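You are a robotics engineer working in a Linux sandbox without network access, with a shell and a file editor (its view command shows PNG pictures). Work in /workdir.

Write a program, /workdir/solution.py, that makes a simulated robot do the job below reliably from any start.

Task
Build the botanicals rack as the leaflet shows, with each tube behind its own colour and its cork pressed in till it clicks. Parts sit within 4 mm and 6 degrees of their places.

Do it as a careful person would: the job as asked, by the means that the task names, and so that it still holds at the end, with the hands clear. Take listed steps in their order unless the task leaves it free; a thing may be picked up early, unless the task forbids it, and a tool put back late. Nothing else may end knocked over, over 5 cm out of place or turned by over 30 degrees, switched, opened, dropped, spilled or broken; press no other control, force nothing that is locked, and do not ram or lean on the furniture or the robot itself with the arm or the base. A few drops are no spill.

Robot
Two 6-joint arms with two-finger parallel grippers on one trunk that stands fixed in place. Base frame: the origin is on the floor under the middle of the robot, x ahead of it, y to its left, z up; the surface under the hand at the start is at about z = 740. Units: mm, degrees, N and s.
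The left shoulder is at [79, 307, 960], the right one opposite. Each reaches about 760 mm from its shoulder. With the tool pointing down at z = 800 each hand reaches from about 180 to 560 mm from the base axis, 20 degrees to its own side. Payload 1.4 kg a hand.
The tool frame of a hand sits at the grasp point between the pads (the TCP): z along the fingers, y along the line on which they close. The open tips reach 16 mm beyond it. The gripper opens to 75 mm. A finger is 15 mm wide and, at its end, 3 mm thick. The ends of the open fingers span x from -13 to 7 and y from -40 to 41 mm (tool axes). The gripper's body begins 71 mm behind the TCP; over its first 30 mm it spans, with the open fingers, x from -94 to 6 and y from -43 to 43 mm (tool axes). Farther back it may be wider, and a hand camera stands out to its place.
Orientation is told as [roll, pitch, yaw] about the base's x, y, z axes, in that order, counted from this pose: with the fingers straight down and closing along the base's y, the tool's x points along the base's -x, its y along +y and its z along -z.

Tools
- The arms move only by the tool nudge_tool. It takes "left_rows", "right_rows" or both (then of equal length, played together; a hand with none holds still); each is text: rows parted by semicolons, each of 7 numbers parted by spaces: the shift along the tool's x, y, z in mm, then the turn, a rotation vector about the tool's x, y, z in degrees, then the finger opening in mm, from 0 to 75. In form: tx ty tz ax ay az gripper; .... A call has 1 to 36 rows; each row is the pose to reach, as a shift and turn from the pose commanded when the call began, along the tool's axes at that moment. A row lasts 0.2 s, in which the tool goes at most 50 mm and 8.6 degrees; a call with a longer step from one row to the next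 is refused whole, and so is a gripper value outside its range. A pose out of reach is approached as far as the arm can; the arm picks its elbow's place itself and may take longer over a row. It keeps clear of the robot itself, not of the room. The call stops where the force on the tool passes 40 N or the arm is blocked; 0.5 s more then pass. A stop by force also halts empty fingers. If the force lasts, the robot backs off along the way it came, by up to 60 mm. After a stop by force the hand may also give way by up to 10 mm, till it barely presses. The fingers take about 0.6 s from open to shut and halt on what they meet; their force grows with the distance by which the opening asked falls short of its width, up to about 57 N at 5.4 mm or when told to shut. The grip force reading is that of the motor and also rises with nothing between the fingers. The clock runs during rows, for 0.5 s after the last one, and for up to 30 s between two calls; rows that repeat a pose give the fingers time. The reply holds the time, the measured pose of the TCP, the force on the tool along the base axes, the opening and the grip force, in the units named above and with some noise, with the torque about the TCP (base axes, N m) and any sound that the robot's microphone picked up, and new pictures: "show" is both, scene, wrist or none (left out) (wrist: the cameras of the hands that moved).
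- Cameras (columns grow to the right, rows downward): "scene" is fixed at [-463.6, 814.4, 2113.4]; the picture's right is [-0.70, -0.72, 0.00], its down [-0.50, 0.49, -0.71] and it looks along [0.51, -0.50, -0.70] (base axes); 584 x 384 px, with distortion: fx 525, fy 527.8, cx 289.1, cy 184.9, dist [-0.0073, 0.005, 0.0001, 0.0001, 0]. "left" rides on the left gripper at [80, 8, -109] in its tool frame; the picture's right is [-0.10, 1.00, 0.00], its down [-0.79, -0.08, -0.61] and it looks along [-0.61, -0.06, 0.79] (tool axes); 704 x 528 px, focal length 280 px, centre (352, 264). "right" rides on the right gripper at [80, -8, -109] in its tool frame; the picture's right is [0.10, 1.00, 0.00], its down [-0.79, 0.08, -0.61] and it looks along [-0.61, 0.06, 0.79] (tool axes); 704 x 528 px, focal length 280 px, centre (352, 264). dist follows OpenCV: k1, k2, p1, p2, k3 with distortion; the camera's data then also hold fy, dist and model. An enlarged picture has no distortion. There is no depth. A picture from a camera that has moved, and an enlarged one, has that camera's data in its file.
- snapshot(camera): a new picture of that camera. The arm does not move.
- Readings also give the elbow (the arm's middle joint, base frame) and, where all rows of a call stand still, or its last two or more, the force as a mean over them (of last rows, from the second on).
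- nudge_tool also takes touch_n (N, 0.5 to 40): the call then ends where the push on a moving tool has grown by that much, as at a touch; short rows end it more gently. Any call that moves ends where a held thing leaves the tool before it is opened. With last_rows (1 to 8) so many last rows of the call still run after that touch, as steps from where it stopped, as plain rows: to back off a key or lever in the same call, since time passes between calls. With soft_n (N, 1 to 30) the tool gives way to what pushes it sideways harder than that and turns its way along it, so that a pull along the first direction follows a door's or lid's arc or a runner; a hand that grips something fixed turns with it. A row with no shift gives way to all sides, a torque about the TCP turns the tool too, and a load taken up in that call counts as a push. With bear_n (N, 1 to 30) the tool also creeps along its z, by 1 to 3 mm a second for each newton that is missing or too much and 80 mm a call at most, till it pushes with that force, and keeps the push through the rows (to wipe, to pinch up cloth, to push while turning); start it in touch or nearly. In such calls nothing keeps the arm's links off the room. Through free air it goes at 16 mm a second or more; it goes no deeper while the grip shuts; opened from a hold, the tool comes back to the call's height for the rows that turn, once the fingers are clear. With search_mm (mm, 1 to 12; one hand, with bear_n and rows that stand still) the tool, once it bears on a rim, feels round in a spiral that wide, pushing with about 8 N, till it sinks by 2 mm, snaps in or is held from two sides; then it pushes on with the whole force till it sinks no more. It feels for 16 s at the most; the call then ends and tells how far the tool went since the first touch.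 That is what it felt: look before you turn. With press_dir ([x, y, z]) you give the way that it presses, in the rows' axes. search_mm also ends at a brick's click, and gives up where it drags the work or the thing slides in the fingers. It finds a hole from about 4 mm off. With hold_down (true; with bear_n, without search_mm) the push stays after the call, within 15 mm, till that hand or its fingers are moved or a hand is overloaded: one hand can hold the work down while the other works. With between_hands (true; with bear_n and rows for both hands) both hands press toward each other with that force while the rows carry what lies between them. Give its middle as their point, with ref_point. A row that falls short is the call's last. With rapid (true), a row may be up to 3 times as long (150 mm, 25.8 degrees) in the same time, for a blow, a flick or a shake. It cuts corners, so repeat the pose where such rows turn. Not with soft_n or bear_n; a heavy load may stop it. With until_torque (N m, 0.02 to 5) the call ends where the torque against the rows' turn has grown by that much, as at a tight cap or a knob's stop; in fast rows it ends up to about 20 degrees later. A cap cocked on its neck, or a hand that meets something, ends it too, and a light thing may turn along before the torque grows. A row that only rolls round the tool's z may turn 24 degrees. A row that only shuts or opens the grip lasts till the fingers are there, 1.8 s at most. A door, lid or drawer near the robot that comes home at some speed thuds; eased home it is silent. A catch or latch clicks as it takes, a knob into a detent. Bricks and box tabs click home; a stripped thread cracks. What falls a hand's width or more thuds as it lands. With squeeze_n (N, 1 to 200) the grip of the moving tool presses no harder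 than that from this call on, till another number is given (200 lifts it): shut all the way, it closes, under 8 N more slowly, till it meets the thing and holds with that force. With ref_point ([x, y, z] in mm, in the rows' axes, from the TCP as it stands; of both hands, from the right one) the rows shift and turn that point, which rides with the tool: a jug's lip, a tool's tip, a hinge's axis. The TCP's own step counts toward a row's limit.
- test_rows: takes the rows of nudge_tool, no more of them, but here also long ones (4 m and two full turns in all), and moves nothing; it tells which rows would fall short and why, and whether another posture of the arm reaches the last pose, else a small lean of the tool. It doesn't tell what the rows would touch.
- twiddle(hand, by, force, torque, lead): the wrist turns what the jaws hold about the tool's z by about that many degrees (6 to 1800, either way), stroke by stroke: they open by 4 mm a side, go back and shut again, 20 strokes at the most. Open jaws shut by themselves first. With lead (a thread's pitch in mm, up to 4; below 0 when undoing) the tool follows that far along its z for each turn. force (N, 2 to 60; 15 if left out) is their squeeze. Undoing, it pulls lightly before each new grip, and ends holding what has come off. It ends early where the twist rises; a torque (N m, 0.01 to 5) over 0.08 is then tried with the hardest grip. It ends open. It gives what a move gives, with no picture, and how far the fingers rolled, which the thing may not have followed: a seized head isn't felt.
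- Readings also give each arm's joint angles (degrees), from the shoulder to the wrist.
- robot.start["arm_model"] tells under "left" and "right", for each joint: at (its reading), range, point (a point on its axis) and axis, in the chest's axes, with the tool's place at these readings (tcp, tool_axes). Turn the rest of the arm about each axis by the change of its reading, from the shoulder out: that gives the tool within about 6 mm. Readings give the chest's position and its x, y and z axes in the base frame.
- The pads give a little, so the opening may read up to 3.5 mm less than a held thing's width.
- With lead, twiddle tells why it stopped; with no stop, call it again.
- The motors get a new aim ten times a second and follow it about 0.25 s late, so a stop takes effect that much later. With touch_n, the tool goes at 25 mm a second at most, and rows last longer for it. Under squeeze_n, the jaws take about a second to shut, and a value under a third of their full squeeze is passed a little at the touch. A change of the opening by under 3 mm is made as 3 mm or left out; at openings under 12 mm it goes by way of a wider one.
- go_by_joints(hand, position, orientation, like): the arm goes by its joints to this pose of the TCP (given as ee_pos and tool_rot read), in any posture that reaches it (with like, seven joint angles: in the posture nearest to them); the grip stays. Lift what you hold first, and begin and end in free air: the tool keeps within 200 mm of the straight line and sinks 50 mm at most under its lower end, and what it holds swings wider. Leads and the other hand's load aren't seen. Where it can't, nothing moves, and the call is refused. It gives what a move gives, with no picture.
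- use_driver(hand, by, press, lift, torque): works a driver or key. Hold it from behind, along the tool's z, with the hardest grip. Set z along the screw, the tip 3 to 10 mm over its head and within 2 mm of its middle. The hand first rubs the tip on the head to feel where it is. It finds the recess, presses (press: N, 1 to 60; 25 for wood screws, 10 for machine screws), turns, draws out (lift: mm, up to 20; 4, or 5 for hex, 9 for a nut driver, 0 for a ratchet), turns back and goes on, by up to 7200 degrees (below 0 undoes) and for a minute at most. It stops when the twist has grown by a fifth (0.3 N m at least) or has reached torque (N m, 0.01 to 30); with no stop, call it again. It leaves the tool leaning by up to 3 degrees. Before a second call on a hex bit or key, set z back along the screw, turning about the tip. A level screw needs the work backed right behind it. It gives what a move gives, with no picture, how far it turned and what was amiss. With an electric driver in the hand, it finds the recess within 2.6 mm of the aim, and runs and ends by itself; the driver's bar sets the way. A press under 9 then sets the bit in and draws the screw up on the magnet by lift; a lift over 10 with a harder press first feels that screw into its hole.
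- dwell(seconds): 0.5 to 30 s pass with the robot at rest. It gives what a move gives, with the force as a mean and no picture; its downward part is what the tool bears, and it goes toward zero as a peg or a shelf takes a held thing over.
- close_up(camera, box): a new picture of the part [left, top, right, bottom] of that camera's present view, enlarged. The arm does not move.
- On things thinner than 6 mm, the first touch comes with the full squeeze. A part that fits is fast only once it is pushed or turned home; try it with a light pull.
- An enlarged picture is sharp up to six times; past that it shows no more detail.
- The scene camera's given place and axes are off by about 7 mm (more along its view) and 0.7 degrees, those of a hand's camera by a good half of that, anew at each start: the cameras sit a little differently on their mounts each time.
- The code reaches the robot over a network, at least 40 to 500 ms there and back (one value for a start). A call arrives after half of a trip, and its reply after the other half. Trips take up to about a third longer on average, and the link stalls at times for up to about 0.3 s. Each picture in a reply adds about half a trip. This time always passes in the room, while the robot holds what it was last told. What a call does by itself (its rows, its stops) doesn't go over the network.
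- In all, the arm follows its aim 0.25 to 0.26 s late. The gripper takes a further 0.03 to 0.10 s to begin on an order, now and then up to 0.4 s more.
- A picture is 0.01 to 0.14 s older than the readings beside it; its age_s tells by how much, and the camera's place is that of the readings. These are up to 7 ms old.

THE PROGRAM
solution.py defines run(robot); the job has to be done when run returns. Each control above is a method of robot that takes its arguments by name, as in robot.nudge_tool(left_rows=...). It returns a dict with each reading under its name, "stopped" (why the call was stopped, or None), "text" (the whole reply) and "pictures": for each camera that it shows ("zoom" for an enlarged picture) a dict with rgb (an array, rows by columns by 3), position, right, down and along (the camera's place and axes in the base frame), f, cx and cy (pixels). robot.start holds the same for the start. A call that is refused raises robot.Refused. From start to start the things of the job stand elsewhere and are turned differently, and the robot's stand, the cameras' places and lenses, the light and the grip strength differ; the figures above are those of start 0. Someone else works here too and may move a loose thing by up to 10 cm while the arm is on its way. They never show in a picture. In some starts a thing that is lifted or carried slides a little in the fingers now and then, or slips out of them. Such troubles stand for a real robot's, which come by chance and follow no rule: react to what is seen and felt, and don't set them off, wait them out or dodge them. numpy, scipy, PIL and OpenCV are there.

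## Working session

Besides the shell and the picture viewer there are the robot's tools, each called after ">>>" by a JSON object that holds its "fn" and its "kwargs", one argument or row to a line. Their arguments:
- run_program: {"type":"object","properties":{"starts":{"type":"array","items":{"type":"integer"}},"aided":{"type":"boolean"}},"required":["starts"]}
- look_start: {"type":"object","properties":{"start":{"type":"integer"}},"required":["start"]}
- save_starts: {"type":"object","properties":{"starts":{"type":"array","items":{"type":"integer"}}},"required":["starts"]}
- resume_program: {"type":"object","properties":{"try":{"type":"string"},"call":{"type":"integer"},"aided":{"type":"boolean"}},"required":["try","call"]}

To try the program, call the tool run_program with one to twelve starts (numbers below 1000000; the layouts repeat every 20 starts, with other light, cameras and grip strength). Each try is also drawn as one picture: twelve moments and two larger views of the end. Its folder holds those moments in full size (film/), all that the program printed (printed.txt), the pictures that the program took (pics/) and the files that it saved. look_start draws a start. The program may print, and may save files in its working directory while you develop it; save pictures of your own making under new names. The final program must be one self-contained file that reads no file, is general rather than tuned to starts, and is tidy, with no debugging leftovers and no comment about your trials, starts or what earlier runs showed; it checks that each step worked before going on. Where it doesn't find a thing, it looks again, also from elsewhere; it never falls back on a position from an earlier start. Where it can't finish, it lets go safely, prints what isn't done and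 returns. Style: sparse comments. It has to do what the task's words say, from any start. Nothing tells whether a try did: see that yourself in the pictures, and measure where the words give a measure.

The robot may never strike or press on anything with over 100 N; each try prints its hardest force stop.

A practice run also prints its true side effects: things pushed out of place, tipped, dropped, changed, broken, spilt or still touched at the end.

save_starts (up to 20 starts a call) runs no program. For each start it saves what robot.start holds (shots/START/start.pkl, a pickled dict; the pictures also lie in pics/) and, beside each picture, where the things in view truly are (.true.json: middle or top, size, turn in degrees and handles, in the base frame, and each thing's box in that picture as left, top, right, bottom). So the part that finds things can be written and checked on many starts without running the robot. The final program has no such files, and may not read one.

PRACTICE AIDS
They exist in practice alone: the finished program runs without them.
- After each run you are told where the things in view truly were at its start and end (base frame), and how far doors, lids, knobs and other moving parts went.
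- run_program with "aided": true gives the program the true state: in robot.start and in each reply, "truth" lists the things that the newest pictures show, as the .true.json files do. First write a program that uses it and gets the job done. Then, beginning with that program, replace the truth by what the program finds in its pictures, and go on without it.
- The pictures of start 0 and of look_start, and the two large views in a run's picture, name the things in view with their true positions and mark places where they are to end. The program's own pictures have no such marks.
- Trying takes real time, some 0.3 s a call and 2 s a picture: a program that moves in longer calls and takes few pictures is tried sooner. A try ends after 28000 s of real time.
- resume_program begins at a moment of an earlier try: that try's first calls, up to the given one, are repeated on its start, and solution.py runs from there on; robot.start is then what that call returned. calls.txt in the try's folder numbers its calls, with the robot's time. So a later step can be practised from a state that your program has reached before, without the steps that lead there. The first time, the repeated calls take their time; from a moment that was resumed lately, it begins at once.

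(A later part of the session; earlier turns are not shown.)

View /tmp/m219.png

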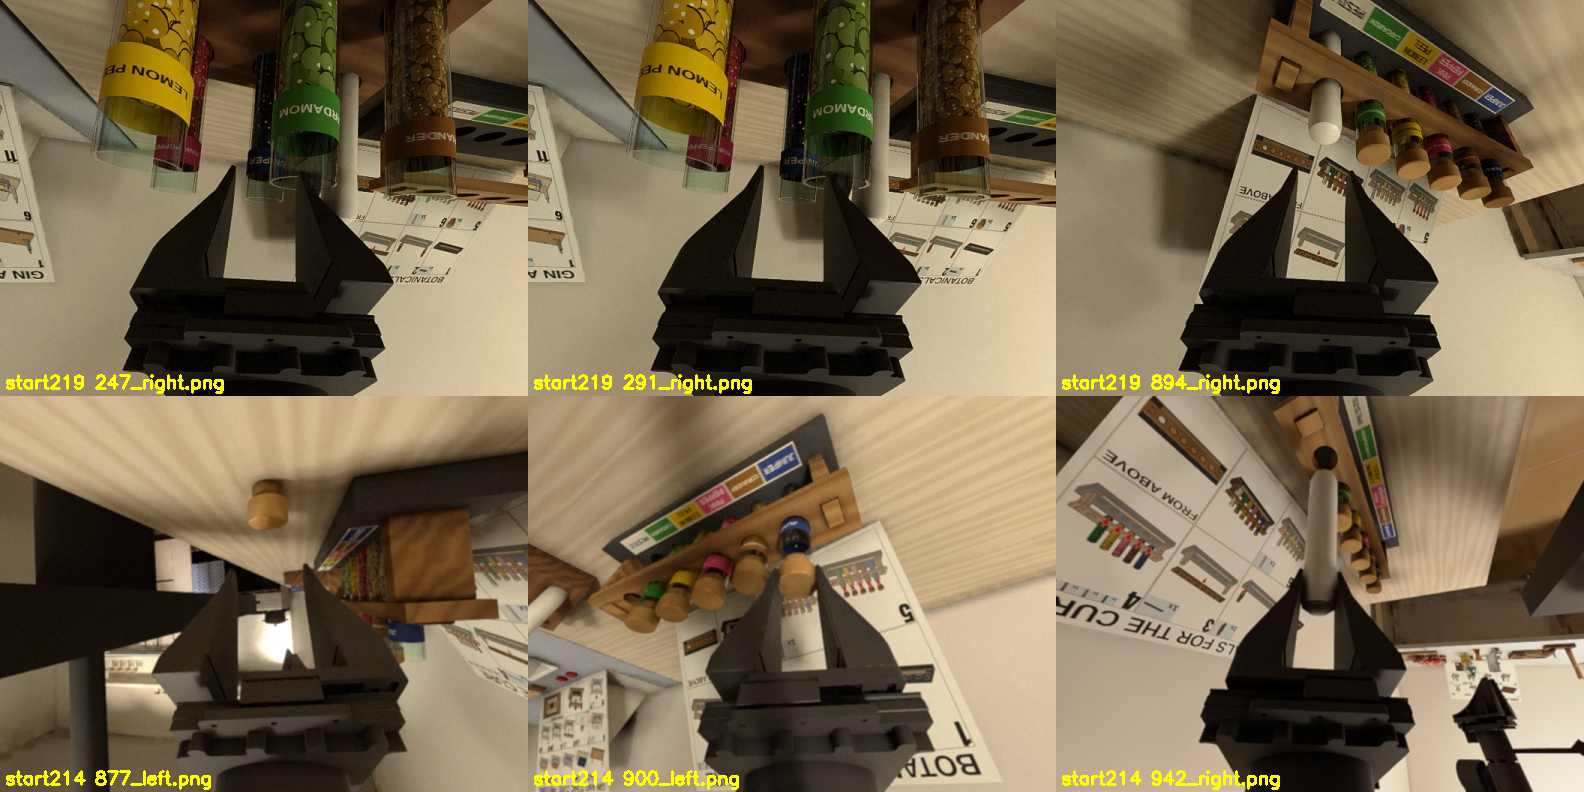

